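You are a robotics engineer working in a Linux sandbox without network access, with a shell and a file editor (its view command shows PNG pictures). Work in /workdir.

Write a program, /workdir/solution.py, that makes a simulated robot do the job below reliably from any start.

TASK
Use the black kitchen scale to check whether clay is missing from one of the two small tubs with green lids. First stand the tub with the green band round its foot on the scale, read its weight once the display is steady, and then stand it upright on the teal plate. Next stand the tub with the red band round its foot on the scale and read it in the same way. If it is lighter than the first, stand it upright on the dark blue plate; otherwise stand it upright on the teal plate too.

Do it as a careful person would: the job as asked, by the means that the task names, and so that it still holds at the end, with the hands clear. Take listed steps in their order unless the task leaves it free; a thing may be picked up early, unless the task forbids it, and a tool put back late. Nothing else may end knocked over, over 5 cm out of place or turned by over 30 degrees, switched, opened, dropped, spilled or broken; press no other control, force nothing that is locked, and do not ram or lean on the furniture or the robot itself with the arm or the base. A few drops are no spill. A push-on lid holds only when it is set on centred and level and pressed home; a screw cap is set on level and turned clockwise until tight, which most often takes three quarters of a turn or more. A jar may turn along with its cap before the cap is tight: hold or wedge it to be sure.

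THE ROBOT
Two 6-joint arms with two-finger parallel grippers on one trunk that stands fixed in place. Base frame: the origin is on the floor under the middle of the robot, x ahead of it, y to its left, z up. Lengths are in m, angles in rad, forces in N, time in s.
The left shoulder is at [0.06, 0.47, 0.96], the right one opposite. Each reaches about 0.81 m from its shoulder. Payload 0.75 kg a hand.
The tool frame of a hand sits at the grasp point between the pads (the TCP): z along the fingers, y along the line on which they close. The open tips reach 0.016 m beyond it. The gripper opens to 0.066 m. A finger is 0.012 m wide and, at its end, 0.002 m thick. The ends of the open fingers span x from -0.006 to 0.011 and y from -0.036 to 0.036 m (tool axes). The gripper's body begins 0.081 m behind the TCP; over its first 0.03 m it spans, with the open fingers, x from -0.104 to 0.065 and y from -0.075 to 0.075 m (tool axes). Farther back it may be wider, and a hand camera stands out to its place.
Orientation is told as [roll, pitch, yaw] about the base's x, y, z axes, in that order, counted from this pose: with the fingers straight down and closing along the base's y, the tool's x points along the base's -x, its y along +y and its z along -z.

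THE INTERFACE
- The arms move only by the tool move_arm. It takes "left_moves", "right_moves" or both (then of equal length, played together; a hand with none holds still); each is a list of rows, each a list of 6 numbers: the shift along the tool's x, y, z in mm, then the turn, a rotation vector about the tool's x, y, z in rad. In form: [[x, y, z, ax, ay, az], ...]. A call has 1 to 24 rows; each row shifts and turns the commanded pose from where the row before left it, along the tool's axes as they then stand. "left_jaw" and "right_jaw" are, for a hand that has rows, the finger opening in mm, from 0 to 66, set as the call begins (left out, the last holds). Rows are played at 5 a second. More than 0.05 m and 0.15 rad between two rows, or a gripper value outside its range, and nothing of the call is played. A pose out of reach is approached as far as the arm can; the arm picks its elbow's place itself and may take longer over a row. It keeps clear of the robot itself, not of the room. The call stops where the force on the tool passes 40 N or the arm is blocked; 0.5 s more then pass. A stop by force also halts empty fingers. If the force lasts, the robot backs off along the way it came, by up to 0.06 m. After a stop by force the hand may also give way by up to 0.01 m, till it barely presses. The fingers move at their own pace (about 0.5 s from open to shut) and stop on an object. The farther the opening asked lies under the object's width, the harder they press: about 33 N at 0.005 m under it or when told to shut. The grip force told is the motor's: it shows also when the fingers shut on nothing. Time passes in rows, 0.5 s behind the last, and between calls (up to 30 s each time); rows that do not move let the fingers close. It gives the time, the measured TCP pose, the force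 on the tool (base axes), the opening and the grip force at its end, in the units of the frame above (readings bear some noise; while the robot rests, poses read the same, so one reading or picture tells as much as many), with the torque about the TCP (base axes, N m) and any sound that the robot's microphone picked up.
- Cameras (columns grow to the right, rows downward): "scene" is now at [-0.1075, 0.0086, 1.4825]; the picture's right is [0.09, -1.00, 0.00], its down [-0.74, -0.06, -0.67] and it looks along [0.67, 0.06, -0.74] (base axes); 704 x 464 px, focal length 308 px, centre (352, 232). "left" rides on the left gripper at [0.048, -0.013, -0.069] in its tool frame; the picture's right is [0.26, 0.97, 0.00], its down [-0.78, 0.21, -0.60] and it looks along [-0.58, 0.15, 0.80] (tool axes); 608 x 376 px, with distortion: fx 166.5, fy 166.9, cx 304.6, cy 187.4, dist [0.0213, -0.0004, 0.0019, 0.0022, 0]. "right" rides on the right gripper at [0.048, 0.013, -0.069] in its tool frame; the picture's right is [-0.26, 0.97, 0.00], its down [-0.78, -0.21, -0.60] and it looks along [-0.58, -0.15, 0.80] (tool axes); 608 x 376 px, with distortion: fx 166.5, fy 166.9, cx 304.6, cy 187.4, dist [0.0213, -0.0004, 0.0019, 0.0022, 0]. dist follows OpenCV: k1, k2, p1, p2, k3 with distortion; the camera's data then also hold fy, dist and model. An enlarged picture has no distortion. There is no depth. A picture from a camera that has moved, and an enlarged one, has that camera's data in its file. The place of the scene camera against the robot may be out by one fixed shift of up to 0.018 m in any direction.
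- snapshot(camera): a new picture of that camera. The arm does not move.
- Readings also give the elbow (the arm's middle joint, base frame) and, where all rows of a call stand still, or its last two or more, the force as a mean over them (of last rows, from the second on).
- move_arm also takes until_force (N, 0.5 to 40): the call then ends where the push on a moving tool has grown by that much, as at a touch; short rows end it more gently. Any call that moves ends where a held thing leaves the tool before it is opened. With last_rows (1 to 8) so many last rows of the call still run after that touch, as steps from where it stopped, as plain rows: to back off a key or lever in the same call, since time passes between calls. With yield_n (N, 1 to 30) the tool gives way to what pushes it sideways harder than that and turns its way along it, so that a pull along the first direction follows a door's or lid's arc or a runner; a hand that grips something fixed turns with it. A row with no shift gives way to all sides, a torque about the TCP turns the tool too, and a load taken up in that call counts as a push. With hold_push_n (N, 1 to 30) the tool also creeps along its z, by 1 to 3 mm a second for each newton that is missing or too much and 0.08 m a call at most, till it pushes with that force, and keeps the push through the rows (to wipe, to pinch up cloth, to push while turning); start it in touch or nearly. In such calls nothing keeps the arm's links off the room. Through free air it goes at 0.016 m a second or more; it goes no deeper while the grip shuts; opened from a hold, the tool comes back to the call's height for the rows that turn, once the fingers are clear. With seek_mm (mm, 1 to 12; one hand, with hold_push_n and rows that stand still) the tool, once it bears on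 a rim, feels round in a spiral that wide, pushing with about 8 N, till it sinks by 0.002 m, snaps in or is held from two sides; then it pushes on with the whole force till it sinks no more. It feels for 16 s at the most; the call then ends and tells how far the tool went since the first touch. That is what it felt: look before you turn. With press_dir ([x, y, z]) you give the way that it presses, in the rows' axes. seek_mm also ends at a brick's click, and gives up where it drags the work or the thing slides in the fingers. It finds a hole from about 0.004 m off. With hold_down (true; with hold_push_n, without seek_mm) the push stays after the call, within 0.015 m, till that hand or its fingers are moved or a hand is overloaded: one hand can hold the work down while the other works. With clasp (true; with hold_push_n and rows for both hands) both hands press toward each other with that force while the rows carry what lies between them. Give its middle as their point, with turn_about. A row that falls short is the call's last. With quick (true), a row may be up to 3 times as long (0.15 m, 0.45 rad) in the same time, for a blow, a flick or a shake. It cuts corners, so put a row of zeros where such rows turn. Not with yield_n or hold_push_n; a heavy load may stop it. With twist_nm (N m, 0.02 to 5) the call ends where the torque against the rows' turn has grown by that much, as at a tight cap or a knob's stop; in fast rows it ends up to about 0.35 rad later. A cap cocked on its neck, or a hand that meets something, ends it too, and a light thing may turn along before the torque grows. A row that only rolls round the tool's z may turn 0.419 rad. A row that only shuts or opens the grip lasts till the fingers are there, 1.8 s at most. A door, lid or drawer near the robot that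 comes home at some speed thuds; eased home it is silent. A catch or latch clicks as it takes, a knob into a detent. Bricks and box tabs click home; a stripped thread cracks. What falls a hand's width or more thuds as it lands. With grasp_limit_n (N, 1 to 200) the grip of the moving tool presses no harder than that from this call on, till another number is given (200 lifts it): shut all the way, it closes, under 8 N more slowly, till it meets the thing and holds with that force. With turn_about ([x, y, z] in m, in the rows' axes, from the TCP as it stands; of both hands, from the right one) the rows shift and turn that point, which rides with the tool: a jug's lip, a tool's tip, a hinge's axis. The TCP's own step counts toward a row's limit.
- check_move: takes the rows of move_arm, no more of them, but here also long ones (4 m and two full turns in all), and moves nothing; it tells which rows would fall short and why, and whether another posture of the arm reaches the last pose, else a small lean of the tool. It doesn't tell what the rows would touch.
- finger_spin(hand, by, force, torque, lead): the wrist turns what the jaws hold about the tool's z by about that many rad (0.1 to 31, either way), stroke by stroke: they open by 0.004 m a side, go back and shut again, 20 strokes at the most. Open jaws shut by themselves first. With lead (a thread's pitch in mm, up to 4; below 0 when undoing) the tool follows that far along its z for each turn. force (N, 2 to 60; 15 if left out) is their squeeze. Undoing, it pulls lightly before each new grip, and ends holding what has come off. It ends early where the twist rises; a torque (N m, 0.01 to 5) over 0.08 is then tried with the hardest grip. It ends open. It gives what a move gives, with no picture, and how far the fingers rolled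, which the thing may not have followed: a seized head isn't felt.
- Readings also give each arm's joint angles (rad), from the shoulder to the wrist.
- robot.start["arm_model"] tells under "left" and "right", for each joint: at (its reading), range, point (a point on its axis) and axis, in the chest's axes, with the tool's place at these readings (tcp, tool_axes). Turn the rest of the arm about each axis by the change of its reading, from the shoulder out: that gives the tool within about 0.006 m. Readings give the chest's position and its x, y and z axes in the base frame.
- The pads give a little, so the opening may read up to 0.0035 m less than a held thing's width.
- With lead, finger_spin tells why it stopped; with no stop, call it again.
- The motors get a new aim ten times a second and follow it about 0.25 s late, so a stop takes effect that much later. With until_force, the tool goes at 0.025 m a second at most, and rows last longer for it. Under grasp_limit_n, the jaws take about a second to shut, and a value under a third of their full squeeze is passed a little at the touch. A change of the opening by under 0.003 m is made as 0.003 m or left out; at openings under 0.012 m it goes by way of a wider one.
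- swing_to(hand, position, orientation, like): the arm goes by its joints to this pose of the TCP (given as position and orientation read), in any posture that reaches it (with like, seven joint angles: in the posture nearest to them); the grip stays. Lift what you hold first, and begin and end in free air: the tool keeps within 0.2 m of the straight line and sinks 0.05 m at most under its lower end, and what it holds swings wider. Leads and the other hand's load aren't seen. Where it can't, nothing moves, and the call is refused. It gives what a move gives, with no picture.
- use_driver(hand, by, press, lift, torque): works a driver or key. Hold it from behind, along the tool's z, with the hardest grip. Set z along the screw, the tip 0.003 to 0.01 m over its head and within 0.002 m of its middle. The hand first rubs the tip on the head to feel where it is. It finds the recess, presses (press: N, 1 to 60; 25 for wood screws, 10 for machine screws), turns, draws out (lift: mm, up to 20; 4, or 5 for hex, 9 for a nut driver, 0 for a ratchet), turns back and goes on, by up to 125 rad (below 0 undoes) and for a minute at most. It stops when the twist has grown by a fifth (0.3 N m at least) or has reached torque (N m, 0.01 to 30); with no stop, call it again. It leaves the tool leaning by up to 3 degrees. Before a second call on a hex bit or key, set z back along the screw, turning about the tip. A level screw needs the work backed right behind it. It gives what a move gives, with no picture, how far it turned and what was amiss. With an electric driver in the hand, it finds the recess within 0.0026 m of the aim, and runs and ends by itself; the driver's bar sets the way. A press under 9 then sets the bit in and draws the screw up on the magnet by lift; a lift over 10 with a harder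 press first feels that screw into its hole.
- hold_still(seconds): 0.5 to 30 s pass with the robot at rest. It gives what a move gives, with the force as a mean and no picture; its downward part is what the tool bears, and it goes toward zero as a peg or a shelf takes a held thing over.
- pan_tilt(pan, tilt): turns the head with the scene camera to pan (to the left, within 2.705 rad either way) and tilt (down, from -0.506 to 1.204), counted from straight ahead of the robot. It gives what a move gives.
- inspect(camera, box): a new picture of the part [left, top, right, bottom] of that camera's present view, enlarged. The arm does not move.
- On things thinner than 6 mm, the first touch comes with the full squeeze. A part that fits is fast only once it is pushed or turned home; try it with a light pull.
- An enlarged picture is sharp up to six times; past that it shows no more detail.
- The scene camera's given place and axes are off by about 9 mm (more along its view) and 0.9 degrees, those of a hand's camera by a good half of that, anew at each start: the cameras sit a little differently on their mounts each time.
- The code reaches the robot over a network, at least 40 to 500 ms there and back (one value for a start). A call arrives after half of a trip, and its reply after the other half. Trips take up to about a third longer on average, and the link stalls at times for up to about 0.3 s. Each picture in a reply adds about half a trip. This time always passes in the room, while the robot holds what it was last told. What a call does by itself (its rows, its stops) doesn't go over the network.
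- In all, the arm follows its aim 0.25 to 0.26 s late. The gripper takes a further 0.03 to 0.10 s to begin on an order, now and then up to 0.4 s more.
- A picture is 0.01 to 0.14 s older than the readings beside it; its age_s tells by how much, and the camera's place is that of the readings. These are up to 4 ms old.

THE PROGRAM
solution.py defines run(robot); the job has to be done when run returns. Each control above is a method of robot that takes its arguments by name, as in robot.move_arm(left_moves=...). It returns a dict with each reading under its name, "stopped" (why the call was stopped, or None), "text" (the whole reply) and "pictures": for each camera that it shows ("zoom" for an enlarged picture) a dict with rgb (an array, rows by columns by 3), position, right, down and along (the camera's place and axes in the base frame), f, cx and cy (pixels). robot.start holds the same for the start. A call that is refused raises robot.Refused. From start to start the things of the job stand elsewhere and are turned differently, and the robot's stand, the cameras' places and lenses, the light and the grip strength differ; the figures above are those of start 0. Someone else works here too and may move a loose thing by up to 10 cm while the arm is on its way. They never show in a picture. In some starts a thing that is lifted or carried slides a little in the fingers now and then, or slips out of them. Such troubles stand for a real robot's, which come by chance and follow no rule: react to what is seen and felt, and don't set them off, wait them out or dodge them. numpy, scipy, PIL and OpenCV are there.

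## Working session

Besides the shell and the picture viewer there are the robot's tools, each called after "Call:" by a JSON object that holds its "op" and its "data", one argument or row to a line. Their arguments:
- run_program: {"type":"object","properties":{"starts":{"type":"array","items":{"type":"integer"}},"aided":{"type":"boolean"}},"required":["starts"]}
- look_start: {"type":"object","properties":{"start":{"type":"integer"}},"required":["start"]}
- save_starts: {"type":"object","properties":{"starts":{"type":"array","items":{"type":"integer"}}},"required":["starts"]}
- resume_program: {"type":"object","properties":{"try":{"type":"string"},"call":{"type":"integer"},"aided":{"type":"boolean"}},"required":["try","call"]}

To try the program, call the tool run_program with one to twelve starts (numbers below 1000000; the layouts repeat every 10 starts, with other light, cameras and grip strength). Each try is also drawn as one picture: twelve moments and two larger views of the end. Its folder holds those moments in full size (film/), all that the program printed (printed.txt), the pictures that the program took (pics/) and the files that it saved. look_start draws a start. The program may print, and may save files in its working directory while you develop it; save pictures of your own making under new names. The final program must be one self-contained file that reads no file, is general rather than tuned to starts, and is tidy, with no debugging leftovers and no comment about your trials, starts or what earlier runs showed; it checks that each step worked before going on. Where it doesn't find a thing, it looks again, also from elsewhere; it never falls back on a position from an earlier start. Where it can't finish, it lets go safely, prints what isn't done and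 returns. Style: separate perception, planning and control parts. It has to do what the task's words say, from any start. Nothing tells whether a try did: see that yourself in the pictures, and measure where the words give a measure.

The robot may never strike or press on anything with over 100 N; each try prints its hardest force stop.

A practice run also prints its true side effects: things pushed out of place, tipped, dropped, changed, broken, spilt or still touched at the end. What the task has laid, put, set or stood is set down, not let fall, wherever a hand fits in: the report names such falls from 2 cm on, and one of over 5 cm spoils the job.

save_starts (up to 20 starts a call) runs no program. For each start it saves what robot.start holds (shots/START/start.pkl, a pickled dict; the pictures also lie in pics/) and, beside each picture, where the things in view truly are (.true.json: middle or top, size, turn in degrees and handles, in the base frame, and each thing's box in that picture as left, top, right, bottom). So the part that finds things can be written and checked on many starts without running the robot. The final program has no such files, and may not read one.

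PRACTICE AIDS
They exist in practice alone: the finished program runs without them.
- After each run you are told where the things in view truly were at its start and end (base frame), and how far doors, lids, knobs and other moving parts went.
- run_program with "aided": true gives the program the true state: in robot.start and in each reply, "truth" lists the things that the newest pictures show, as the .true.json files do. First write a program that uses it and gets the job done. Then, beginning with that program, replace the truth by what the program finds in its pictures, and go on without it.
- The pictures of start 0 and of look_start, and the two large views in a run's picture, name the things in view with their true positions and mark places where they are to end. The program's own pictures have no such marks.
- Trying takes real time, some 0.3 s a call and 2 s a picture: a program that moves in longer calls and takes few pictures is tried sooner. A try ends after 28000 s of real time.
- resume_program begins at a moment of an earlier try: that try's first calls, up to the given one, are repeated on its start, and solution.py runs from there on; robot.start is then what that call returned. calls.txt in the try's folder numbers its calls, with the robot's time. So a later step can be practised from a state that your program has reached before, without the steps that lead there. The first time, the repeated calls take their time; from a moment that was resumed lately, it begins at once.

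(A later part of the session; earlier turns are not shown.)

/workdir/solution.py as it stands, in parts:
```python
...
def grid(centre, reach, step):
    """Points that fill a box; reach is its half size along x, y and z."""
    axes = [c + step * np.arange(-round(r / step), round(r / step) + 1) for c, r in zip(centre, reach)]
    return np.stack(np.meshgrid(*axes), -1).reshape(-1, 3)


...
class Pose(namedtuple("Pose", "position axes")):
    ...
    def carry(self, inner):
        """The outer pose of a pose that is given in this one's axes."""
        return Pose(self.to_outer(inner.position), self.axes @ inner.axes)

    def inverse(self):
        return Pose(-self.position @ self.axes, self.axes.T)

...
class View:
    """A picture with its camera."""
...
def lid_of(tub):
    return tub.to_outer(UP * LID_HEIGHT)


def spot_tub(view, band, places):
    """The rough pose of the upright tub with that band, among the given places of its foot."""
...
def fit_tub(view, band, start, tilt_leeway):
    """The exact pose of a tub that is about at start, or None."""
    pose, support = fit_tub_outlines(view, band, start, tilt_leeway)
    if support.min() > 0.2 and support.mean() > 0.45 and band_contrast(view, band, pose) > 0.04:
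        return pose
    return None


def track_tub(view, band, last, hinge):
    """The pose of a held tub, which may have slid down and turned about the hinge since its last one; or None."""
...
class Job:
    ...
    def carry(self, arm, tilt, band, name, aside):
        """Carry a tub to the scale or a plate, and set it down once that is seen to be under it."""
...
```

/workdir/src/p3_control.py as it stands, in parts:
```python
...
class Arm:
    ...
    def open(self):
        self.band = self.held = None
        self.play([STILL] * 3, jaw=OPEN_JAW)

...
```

```bash
cd /workdir && head -c 5000 runs/016_start101/calls.txt; echo; wc -l runs/016_*/calls.txt; ls runs/016_start101/pics | head -80
```

```text
1 2.4 s move_arm
2 2.4 s snapshot
3 4.0 s move_arm
4 4.1 s snapshot
5 5.5 s move_arm
6 5.5 s snapshot
7 7.3 s move_arm
8 7.4 s snapshot
9 7.6 s snapshot
10 7.8 s inspect
11 8.0 s inspect
12 8.1 s inspect
13 8.3 s snapshot
14 8.4 s inspect
15 10.9 s move_arm
16 12.4 s move_arm
17 12.5 s snapshot
18 12.7 s inspect
19 12.9 s snapshot
20 14.7 s move_arm
21 14.8 s snapshot
22 15.7 s move_arm
23 15.8 s snapshot
24 17.1 s move_arm
25 17.1 s snapshot
26 18.2 s move_arm
27 18.2 s snapshot
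28 19.1 s move_arm
29 19.2 s snapshot
30 21.2 s move_arm
31 21.3 s snapshot
32 22.3 s move_arm
33 22.4 s snapshot
34 23.7 s move_arm
35 23.7 s snapshot
36 25.1 s move_arm
37 25.1 s snapshot
38 26.4 s move_arm
39 26.4 s snapshot
40 27.8 s move_arm
41 27.8 s snapshot
42 29.1 s move_arm
43 29.1 s snapshot
44 30.5 s move_arm
45 30.5 s snapshot
46 31.8 s move_arm
47 31.9 s snapshot
48 32.0 s snapshot
49 32.9 s move_arm
50 33.0 s snapshot
51 36.4 s move_arm
52 39.8 s move_arm
53 40.5 s move_arm
54 42.7 s move_arm
55 43.7 s move_arm
56 45.1 s move_arm
57 46.0 s move_arm
58 47.0 s move_arm
59 48.0 s move_arm
60 49.3 s move_arm
61 52.1 s move_arm
62 52.2 s snapshot
63 52.3 s inspect
64 54.1 s hold_still
65 54.2 s inspect
66 55.9 s hold_still
67 55.9 s inspect
68 57.6 s hold_still
69 57.6 s inspect
70 57.8 s snapshot
71 57.9 s inspect
72 58.1 s inspect
73 61.0 s move_arm
74 62.8 s move_arm
75 62.8 s snapshot
76 63.0 s inspect
77 63.1 s snapshot
78 65.0 s move_arm
79 65.0 s snapshot
80 65.9 s move_arm
81 66.0 s snapshot
82 67.0 s move_arm
83 67.1 s snapshot
84 68.2 s move_arm
85 68.2 s snapshot
86 69.1 s move_arm
87 69.2 s snapshot
88 71.2 s move_arm
89 71.3 s snapshot
90 72.3 s move_arm
91 73.3 s move_arm
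92 74.0 s move_arm
93 74.1 s snapshot
94 75.3 s move_arm
95 75.4 s snapshot
96 76.8 s move_arm
97 76.9 s snapshot
98 78.2 s move_arm
99 78.2 s snapshot
100 79.5 s move_arm
101 79.5 s snapshot
102 80.7 s move_arm
103 80.8 s snapshot
104 82.0 s move_arm
105 82.1 s snapshot
106 83.3 s move_arm
107 83.4 s snapshot
108 84.6 s move_arm
109 84.7 s snapshot
110 86.0 s move_arm
111 86.1 s snapshot
112 87.3 s move_arm
113 87.4 s snapshot
114 88.6 s move_arm
115 88.7 s snapshot
116 89.9 s move_arm
117 90.0 s snapshot
118 90.1 s snapshot
119 90.2 s inspect
120 91.3 s move_arm
121 92.1 s move_arm
122 92.2 s snapshot
123 95.6 s move_arm
124 99.0 s move_arm
125 102.8 s move_arm
126 103.6 s move_arm
127 105.4 s move_arm
128 106.3 s move_arm
129 107.5 s move_arm
130 108.5 s move_arm
131 109.5 s move_arm
132 110.5 s move_arm
133 111.8 s move_arm
134 113.0 s move_arm
135 113.1 s snapshot
136 113.2 s inspect
137 113.4 s inspect
138 113.6 s snapshot
139 113.7 s inspect
140 117.1 s move_arm
141 118.9 s move_arm
142 118.9 s snapshot
143 119.1 s inspect
144 119.5 s snapshot
145 121.2 s move_arm
146 121.2 s snapshot
147 122.5 s move_arm
148 122.6 s snapshot
149 123.5 s move_arm
150 123.5 s snapshot
151 124.6 s move_arm
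152 124.7 s snapshot
153 125.5 s move_arm
154 125.6 s snapshot
155 127.7 s move_arm
156 127.7 s snapshot
157 128.8 s move_arm
158 128.8 s snapshot
159 130.1 s move_arm
160 131.0 s move_arm
161 131.1 s snapshot
162 132.3 s move_arm
163 132.4 s snapshot
164 133.6 s move_arm
165 133.7 s snapshot
166 134.9 s move_arm
167 135.0 s snapshot
168 136.2 s move_arm
169 136.3 s snapshot
170 137.7 s move_arm
171 137.7 s snapshot
172 137.8 s snapshot
173 138.7 s move_arm
174 138.8 s snapshot
175 142.2 s move_arm
176 145.6 s move_arm
177 149.0 s move_arm
178 149.7 s move_arm
179 151.9 s move_arm
180 152.9 s move_arm
181 154.3 s move_arm
182 155.2 s move_arm
183 156.2 s move_arm
184 157.2 s move_arm
185 158.5 s move_arm
186 161.3 s move_arm
187 161.3 s snapshot
188 161.5 s inspect
189 163.3 s hold_still
190 163.4 s inspect
191 165.0 s hold_still
192 165.1 s inspect
193 166.7 s hold_still
194 166.8 s inspect
195 166.9 s snapshot
196 167.1 s inspect
197 167.3 s inspect
198 170.7 s move_arm
199 172.3 s move_arm
200 172.4 s snapshot
201 172.5 s inspect
202 172.7 s snapshot
203 174.3 s move_arm
204 174.4 s snapshot
205 175.4 s move_arm
206 175.5 s snapshot
207 176.4 s move_arm
208 176.4 s snapshot
209 177.3 s move_arm
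210 177.4 s snapshot
211 179.6 s move_arm
212 179.7 s snapshot
213 180.7 s move_arm
214 181.5 s move_arm
215 182.4 s move_arm
216 183.1 s move_arm
217 183.2 s snapshot
218 184.4 s move_arm
219 184.5 s snapshot
220 185.7 s move_arm
221 185.8 s snapshot
222 187.0 s move_arm
223 187.1 s snapshot
224 188.4 s move_arm
225 188.5 s snapshot
226 189.7 s move_arm
227 189.8 s snapshot
228 191.2 s move_arm
229 191.2 s snapshot
230 192.5 s move_arm
231 192.5 s snapshot
232 193.8 s move_arm
233 193.8 s snapshot
234 193.9 s snapshot
235 194.1 s inspect
236 195.1 s move_arm
237 196.1 s move_arm
238 196.2 s snapshot
239 199.6 s move_arm
240 203.0 s move_arm
241 203.7 s move_arm
242 204.9 s move_arm
243 205.9 s move_arm
244 207.3 s move_arm
245 208.3 s move_arm
246 209.2 s move_arm
247 210.2 s move_arm
248 211.6 s move_arm
249 213.9 s move_arm
250 214.0 s snapshot
251 214.2
  244 runs/016_start100/calls.txt
  255 runs/016_start101/calls.txt
  260 runs/016_start102/calls.txt
  255 runs/016_start103/calls.txt
  248 runs/016_start104/calls.txt
  247 runs/016_start105/calls.txt
  248 runs/016_start106/calls.txt
  246 runs/016_start107/calls.txt
  251 runs/016_start108/calls.txt
  254 runs/016_start109/calls.txt
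 2508 total
000_left.json
000_left.png
000_right.json
000_right.png
000_scene.json
000_scene.png
002_left.json
002_left.png
004_left.json
004_left.png
007_right.json
007_right.png
009_right.json
009_right.png
010_scene.json
010_scene.png
011_zoom.json
011_zoom.png
012_zoom.json
012_zoom.png
013_zoom.json
013_zoom.png
014_scene.json
014_scene.png
015_zoom.json
015_zoom.png
018_scene.json
018_scene.png
019_zoom.json
019_zoom.png
020_left.json
020_left.png
022_left.json
022_left.png
024_left.json
024_left.png
026_left.json
026_left.png
029_left.json
029_left.png
031_left.json
031_left.png
033_left.json
033_left.png
035_left.json
035_left.png
038_left.json
038_left.png
040_left.json
040_left.png
042_left.json
042_left.png
044_left.json
044_left.png
047_left.json
047_left.png
049_left.json
049_left.png
051_left.json
051_left.png
052_scene.json
052_scene.png
054_left.json
054_left.png
069_scene.json
069_scene.png
070_zoom.json
070_zoom.png
072_zoom.json
072_zoom.png
074_zoom.json
074_zoom.png
077_zoom.json
077_zoom.png
078_scene.json
078_scene.png
079_zoom.json
079_zoom.png
080_zoom.json
080_zoom.png
```

```bash
cd /workdir && cat runs/016_start101/pics/020_left.json; echo; ls runs/016_start101/pics | grep png | sed -n 40,200p | tr '\n' ' '
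cat > /tmp/slide_check.py <<'EOF'
import glob, json, os, sys
import numpy as np, cv2
from PIL import Image
from scipy.ndimage import label
for d in sorted(glob.glob('/workdir/runs/016_start*')):
    out=[]
    for f in sorted(glob.glob(d+'/pics/*_left.png')+glob.glob(d+'/pics/*_right.png')):
        rgb=np.asarray(Image.open(f).convert('RGB'),np.float32)/255
        hsv=cv2.cvtColor(cv2.GaussianBlur(rgb,(0,0),0.8),cv2.COLOR_RGB2HSV)
        m=(hsv[...,0]>68)&(hsv[...,0]<150)&(hsv[...,1]>0.16)&(hsv[...,2]>0.1)
        lab,n=label(m)
        if n==0: continue
        s=np.bincount(lab.ravel())[1:]; k=s.argmax()+1
        ys,xs=np.nonzero(lab==k)
        if s.max()<6000: continue
        out.append((os.path.basename(f)[:5],int(s.max()),int(xs.mean()),int(ys.mean())))
    print(os.path.basename(d))
    print('  '+' '.join(f"{a}:{b//100},{y}" for a,b,x,y in out))
EOF
python3 /tmp/slide_check.py
```

```text
{"position": [0.2511, 0.3206, 1.0375], "right": [0.378, 0.915, -0.1412], "down": [0.3309, 0.0088, 0.9436], "along": [0.8646, -0.4034, -0.2994], "f": 166.5, "cx": 304.6, "cy": 187.4, "fy": 166.9, "dist": [0.0213, -0.0004, 0.0019, 0.0022, 0], "model": "radial", "age_s": 0.027}
080_zoom.png 083_scene.png 084_zoom.png 085_left.png 087_left.png 089_left.png 091_left.png 094_left.png 096_left.png 098_left.png 103_left.png 105_left.png 107_left.png 109_left.png 112_left.png 114_left.png 116_left.png 118_left.png 121_left.png 123_left.png 125_left.png 127_left.png 130_left.png 131_scene.png 132_zoom.png 135_left.png 151_scene.png 152_zoom.png 153_zoom.png 154_scene.png 155_zoom.png 158_scene.png 159_zoom.png 160_left.png 162_left.png 164_left.png 166_left.png 168_left.png 171_left.png 173_left.png 175_left.png 178_left.png 181_left.png 183_left.png 185_left.png 187_left.png 189_left.png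 190_scene.png 192_left.png 207_scene.png 208_zoom.png 210_zoom.png 212_zoom.png 214_zoom.png 215_scene.png 216_zoom.png 217_zoom.png 220_scene.png 221_zoom.png 222_right.png 224_right.png 226_right.png 228_right.png 230_right.png 232_right.png 238_right.png 240_right.png 242_right.png 244_right.png 246_right.png 248_right.png 251_right.png 253_right.png 255_right.png 256_scene.png 257_zoom.png 260_right.png 273_scene.png 274_zoom.png 275_zoom.png 276_scene.png 277_zoom.png 278_zoom.png 016_start100
  026_l:70,192 029_l:89,187 031_l:94,185 033_l:95,185 035_l:97,185 038_l:96,185 040_l:92,185 042_l:92,184 044_l:88,184 047_l:84,183 049_l:82,182 052_l:80,182 093_l:72,180 095_l:71,179 099_l:75,180 102_l:76,181 104_l:85,183 106_l:89,184 109_l:91,184 111_l:93,184 113_l:97,184 115_l:97,185 118_l:96,184 120_l:91,183 122_l:87,182 124_l:84,182 129_l:87,182 162_r:79,190 165_r:78,189 167_r:77,189 169_r:79,189 171_r:77,189 173_r:78,189 175_r:77,189 178_r:76,189 180_r:76,189 183_r:75,189 221_r:75,190 223_r:75,190 227_r:76,190 229_r:77,190 231_r:78,190 233_r:80,190 235_r:80,190 237_r:80,189 239_r:80,189 242_r:75,189 244_r:74,188 249_r:75,189
016_start101
  031_l:83,189 033_l:84,190 035_l:84,190 038_l:85,190 040_l:85,190 042_l:82,189 044_l:76,188 047_l:73,187 049_l:69,185 051_l:68,185 054_l:68,185 103_l:62,187 105_l:68,188 107_l:71,190 109_l:76,191 112_l:79,191 114_l:80,191 116_l:81,191 118_l:82,191 121_l:79,190 123_l:76,189 125_l:75,189 127_l:71,189 130_l:68,187 135_l:68,187 171_l:65,189 173_l:69,187 175_l:69,187 178_l:71,188 181_l:70,188 183_l:68,187 185_l:67,187 187_l:67,187 189_l:67,187 192_l:67,187
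016_start102
  033_l:113,233 035_l:110,230 038_l:92,210 040_l:96,201 042_l:83,204 044_l:78,203 047_l:73,202 049_l:69,201 051_l:66,200 053_l:60,197 056_l:63,198 108_l:60,206 110_l:63,207 112_l:66,208 115_l:68,208 117_l:79,202 119_l:134,198 121_l:122,173 124_l:118,169 126_l:124,164 128_l:67,199 133_l:141,155
016_start103
  036_l:102,173 038_l:103,173 040_l:103,172 042_l:103,172 045_l:104,172 047_l:104,171 049_l:104,172 052_l:103,171 055_l:104,171 116_l:63,200 118_l:61,199 127_l:60,196 132_l:63,195
016_start104
  163_r:62,193 165_r:96,188 168_r:97,188 170_r:97,189 172_r:100,189 174_r:95,188 176_r:97,188 178_r:97,188 181_r:97,188 183_r:95,188 186_r:95,188 223_r:95,185 225_r:91,186 230_r:93,186 232_r:94,186 234_r:95,186 236_r:96,186 238_r:96,186 240_r:96,186 243_r:97,186 245_r:96,186 247_r:92,185 253_r:93,185
016_start105
  027_l:71,196 029_l:95,190 031_l:99,188 034_l:100,188 036_l:100,187 038_l:100,187 040_l:98,187 043_l:97,187 045_l:95,187 047_l:91,186 050_l:83,184 053_l:82,184 095_l:67,180 097_l:67,180 103_l:67,180 105_l:81,184 108_l:90,185 110_l:94,186 112_l:95,186 115_l:96,186 117_l:97,186 119_l:96,186 121_l:95,186 124_l:93,186 126_l:91,186 131_l:92,186 164_l:72,182 167_l:74,181 169_l:74,181 172_l:74,182 174_l:71,181 176_l:69,180 179_l:68,181 181_l:67,181 183_l:67,182 186_l:68,182 231_r:60,190 235_r:60,190 237_r:62,190 239_r:63,191 241_r:64,191 244_r:63,191 246_r:64,191 248_r:62,191 253_r:63,191
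016_start106
  119_l:60,195 121_l:61,194 124_l:61,194 126_l:60,194 128_l:61,193 134_l:62,192
016_start107
  027_l:67,190 029_l:86,181 031_l:87,181 033_l:88,180 036_l:89,180 038_l:88,181 040_l:87,169 042_l:86,169 045_l:86,169 047_l:85,169 049_l:86,169 052_l:86,169 093_l:78,180 095_l:79,179 099_l:81,180 101_l:82,180 103_l:84,181 105_l:85,181 108_l:85,181 110_l:86,181 112_l:89,181 114_l:89,181 117_l:89,181 119_l:89,181 121_l:87,181 123_l:87,181 128_l:93,179 168_r:60,210 173_r:60,209 175_r:60,209 224_r:61,204 227_r:62,204 229_r:62,204 231_r:63,204 233_r:64,204 235_r:64,204 237_r:63,204 240_r:62,204 242_r:62,204 244_r:60,203 249_r:60,203
016_start108
  
016_start109
  033_l:62,195 036_l:62,195 038_l:62,195 040_l:63,195 043_l:62,196 045_l:60,195 178_r:81,179 180_r:82,179 182_r:82,179 185_r:84,179 187_r:84,179 189_r:85,179 191_r:85,179 193_r:85,179 196_r:83,179 200_r:84,179 237_r:82,185 239_r:84,185 243_r:84,186 245_r:84,186 247_r:85,186 249_r:86,186 251_r:87,186 253_r:86,186 255_r:86,187 258_r:86,186 260_r:81,186 265_r:78,185
```

```bash
cd /workdir && cat > /tmp/slide_check2.py <<'EOF'
import glob, json, os, sys
sys.path.insert(0,'/workdir'); sys.dont_write_bytecode=True
import numpy as np
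from PIL import Image
import solution as S
from multiprocessing import Pool
def load(f):
    p=json.load(open(f[:-4]+'.json')); p['rgb']=np.asarray(Image.open(f).convert('RGB')); return p
def one(d):
    pics=[f for f in sorted(glob.glob(d+'/pics/*.png')) if not os.path.basename(f).startswith('000')]
    calls=[l.split() for l in open(d+'/calls.txt') if l[0].isdigit()]
    ev=[];k=0;t0=0
    for c in calls:
        t=float(c[1]); name=c[3]
        if name in('snapshot','inspect'):
            ev.append((name,pics[k],t)); k+=1
        else: ev.append((name,t-t0,t))
        t0=t
    assert k==len(pics),(k,len(pics))
    # carries: hand pictures up to each first lowering call
    segs=[];cur=[];prev=None
    for i,e in enumerate(ev):
        if e[0]=='snapshot' and ('left' in e[1] or 'right' in e[1]): cur.append((e[1],ev[i-1]))
        if e[0]=='move_arm' and e[1]>3.1 and i+1<len(ev) and ev[i+1][0]=='move_arm' and ev[i+1][1]>3.1 and cur:
            segs.append(cur);cur=[]
    segs[0]=segs[0][4:]
    res=[]
    for n,seg in enumerate(segs):
        band='green' if n<2 else 'red'
        g=[i for i,(f,e) in enumerate(seg) if i>=4 and e[0]=='move_arm' and 1.85<e[1]<2.6]
        i0=g[0]
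        v=S.View(load(seg[i0-1][0]))
        lid=v.camera.position+0.075*v.camera.axes[:,2]
        rough=S.spot_tub(v,band,S.grid(lid-S.UP*S.LID_HEIGHT,(0.03,0.03,0.03),0.002))
        tub=rough and S.fit_tub(v,band,rough,0.1)
        if tub is None: res.append('nofit');continue
        held=v.camera.inverse().carry(tub); first=None; worst=(0,0)
        for f,e in seg[i0:]:
            v=S.View(load(f))
            t=S.track_tub(v,band,v.camera.carry(held),v.camera.axes[:,0])
            if t is None: continue
            held=v.camera.inverse().carry(t)
            if first is None: first=held
            worst=(np.linalg.norm(S.lid_of(held)-S.lid_of(first))*1000,np.degrees(np.arccos(np.clip(held.axes[:,2]@first.axes[:,2],-1,1))))
        res.append(f"{band[0]} {worst[0]:.0f}mm/{worst[1]:.0f}deg")
    return os.path.basename(d),res
with Pool(4) as p:
    for r in p.imap(one,sorted(glob.glob('/workdir/runs/016_start*'))): print(r)
EOF
python3 /tmp/slide_check2.py
python3 - <<'EOF'
from PIL import Image, ImageDraw
d='/workdir/runs/016_start101/pics/'
names=['154_scene','158_scene','190_scene','160_left','162_left','164_left','168_left','173_left','181_left']
W,H=470,300
im=Image.new('RGB',(3*W,3*H))
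for i,n in enumerate(names):
    p=Image.open(d+n+'.png').convert('RGB')
    if 'scene' in n: p=p.crop((250,60,600,283))
    p=p.resize((W,H)); ImageDraw.Draw(p).text((4,4),n,fill=(255,255,0)); im.paste(p,(i%3*W,i//3*H))
im.save('/tmp/plate101.png')
EOF
```

```text
('016_start100', ['g 0mm/0deg', 'g 1mm/0deg', 'r 0mm/0deg', 'r 0mm/0deg'])
('016_start101', ['g 0mm/0deg', 'g 0mm/1deg', 'r 1mm/0deg', 'r 1mm/1deg'])
('016_start102', ['g 0mm/0deg', 'g 1mm/0deg', 'r 0mm/0deg', 'r 1mm/1deg'])
('016_start103', ['g 12mm/15deg', 'g 0mm/0deg', 'r 1mm/0deg', 'r 1mm/0deg'])
('016_start104', ['g 1mm/1deg', 'g 1mm/0deg', 'r 0mm/0deg', 'r 0mm/0deg'])
('016_start105', ['g 0mm/0deg', 'g 1mm/2deg', 'r 0mm/0deg', 'r 1mm/1deg'])
('016_start106', ['g 1mm/1deg', 'g 0mm/0deg', 'r 1mm/1deg', 'r 1mm/2deg'])
('016_start107', ['g 5mm/4deg', 'g 2mm/0deg', 'r 1mm/0deg', 'r 0mm/0deg'])
('016_start108', ['g 0mm/1deg', 'g 0mm/0deg', 'r 1mm/0deg', 'r 2mm/3deg'])
('016_start109', ['g 1mm/1deg', 'g 1mm/1deg', 'r 1mm/0deg', 'r 0mm/1deg'])
```

View /tmp/plate101.png

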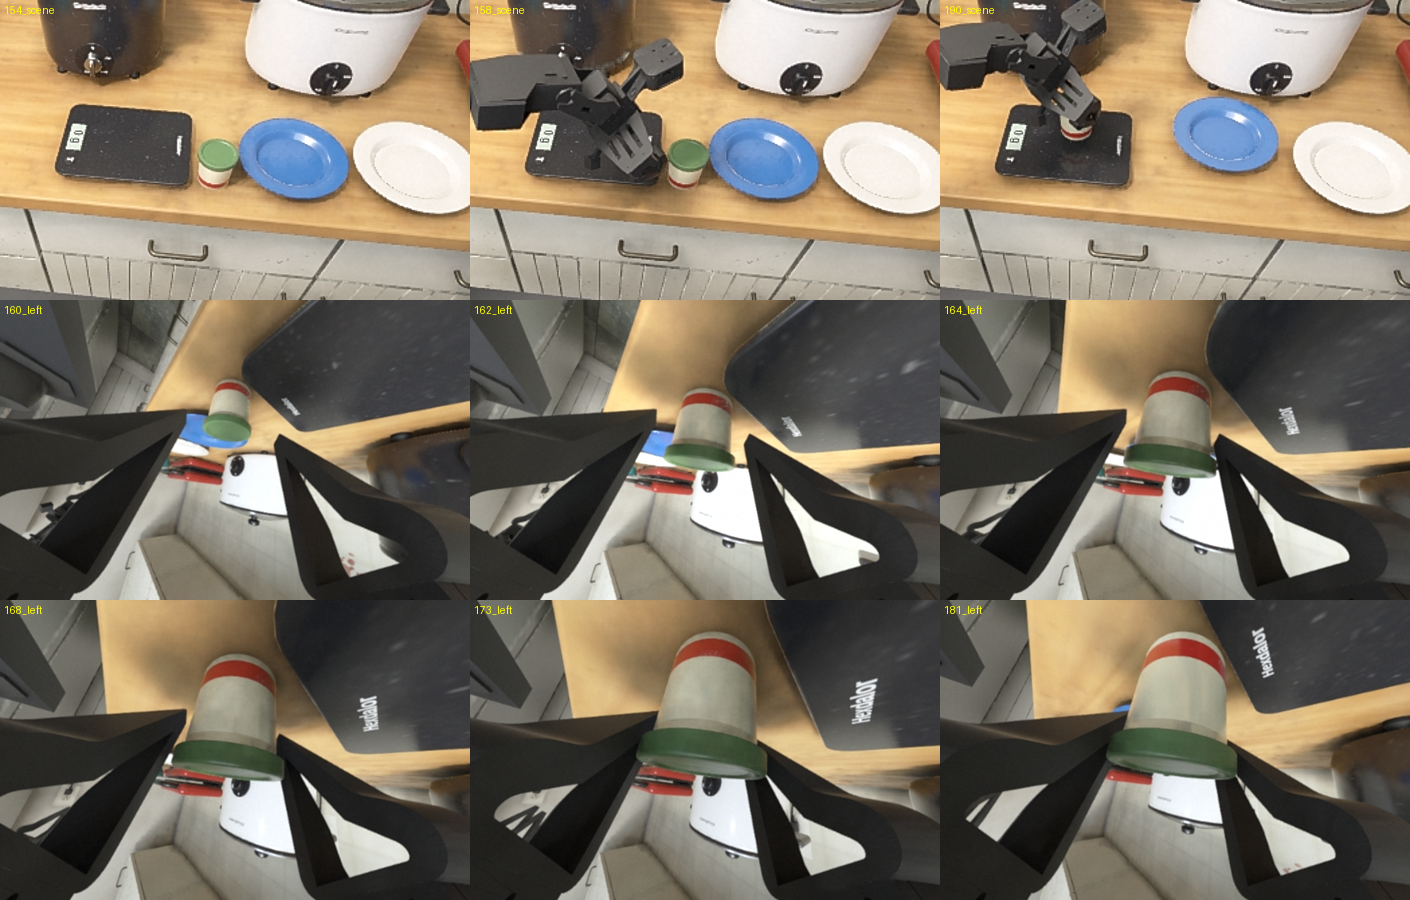

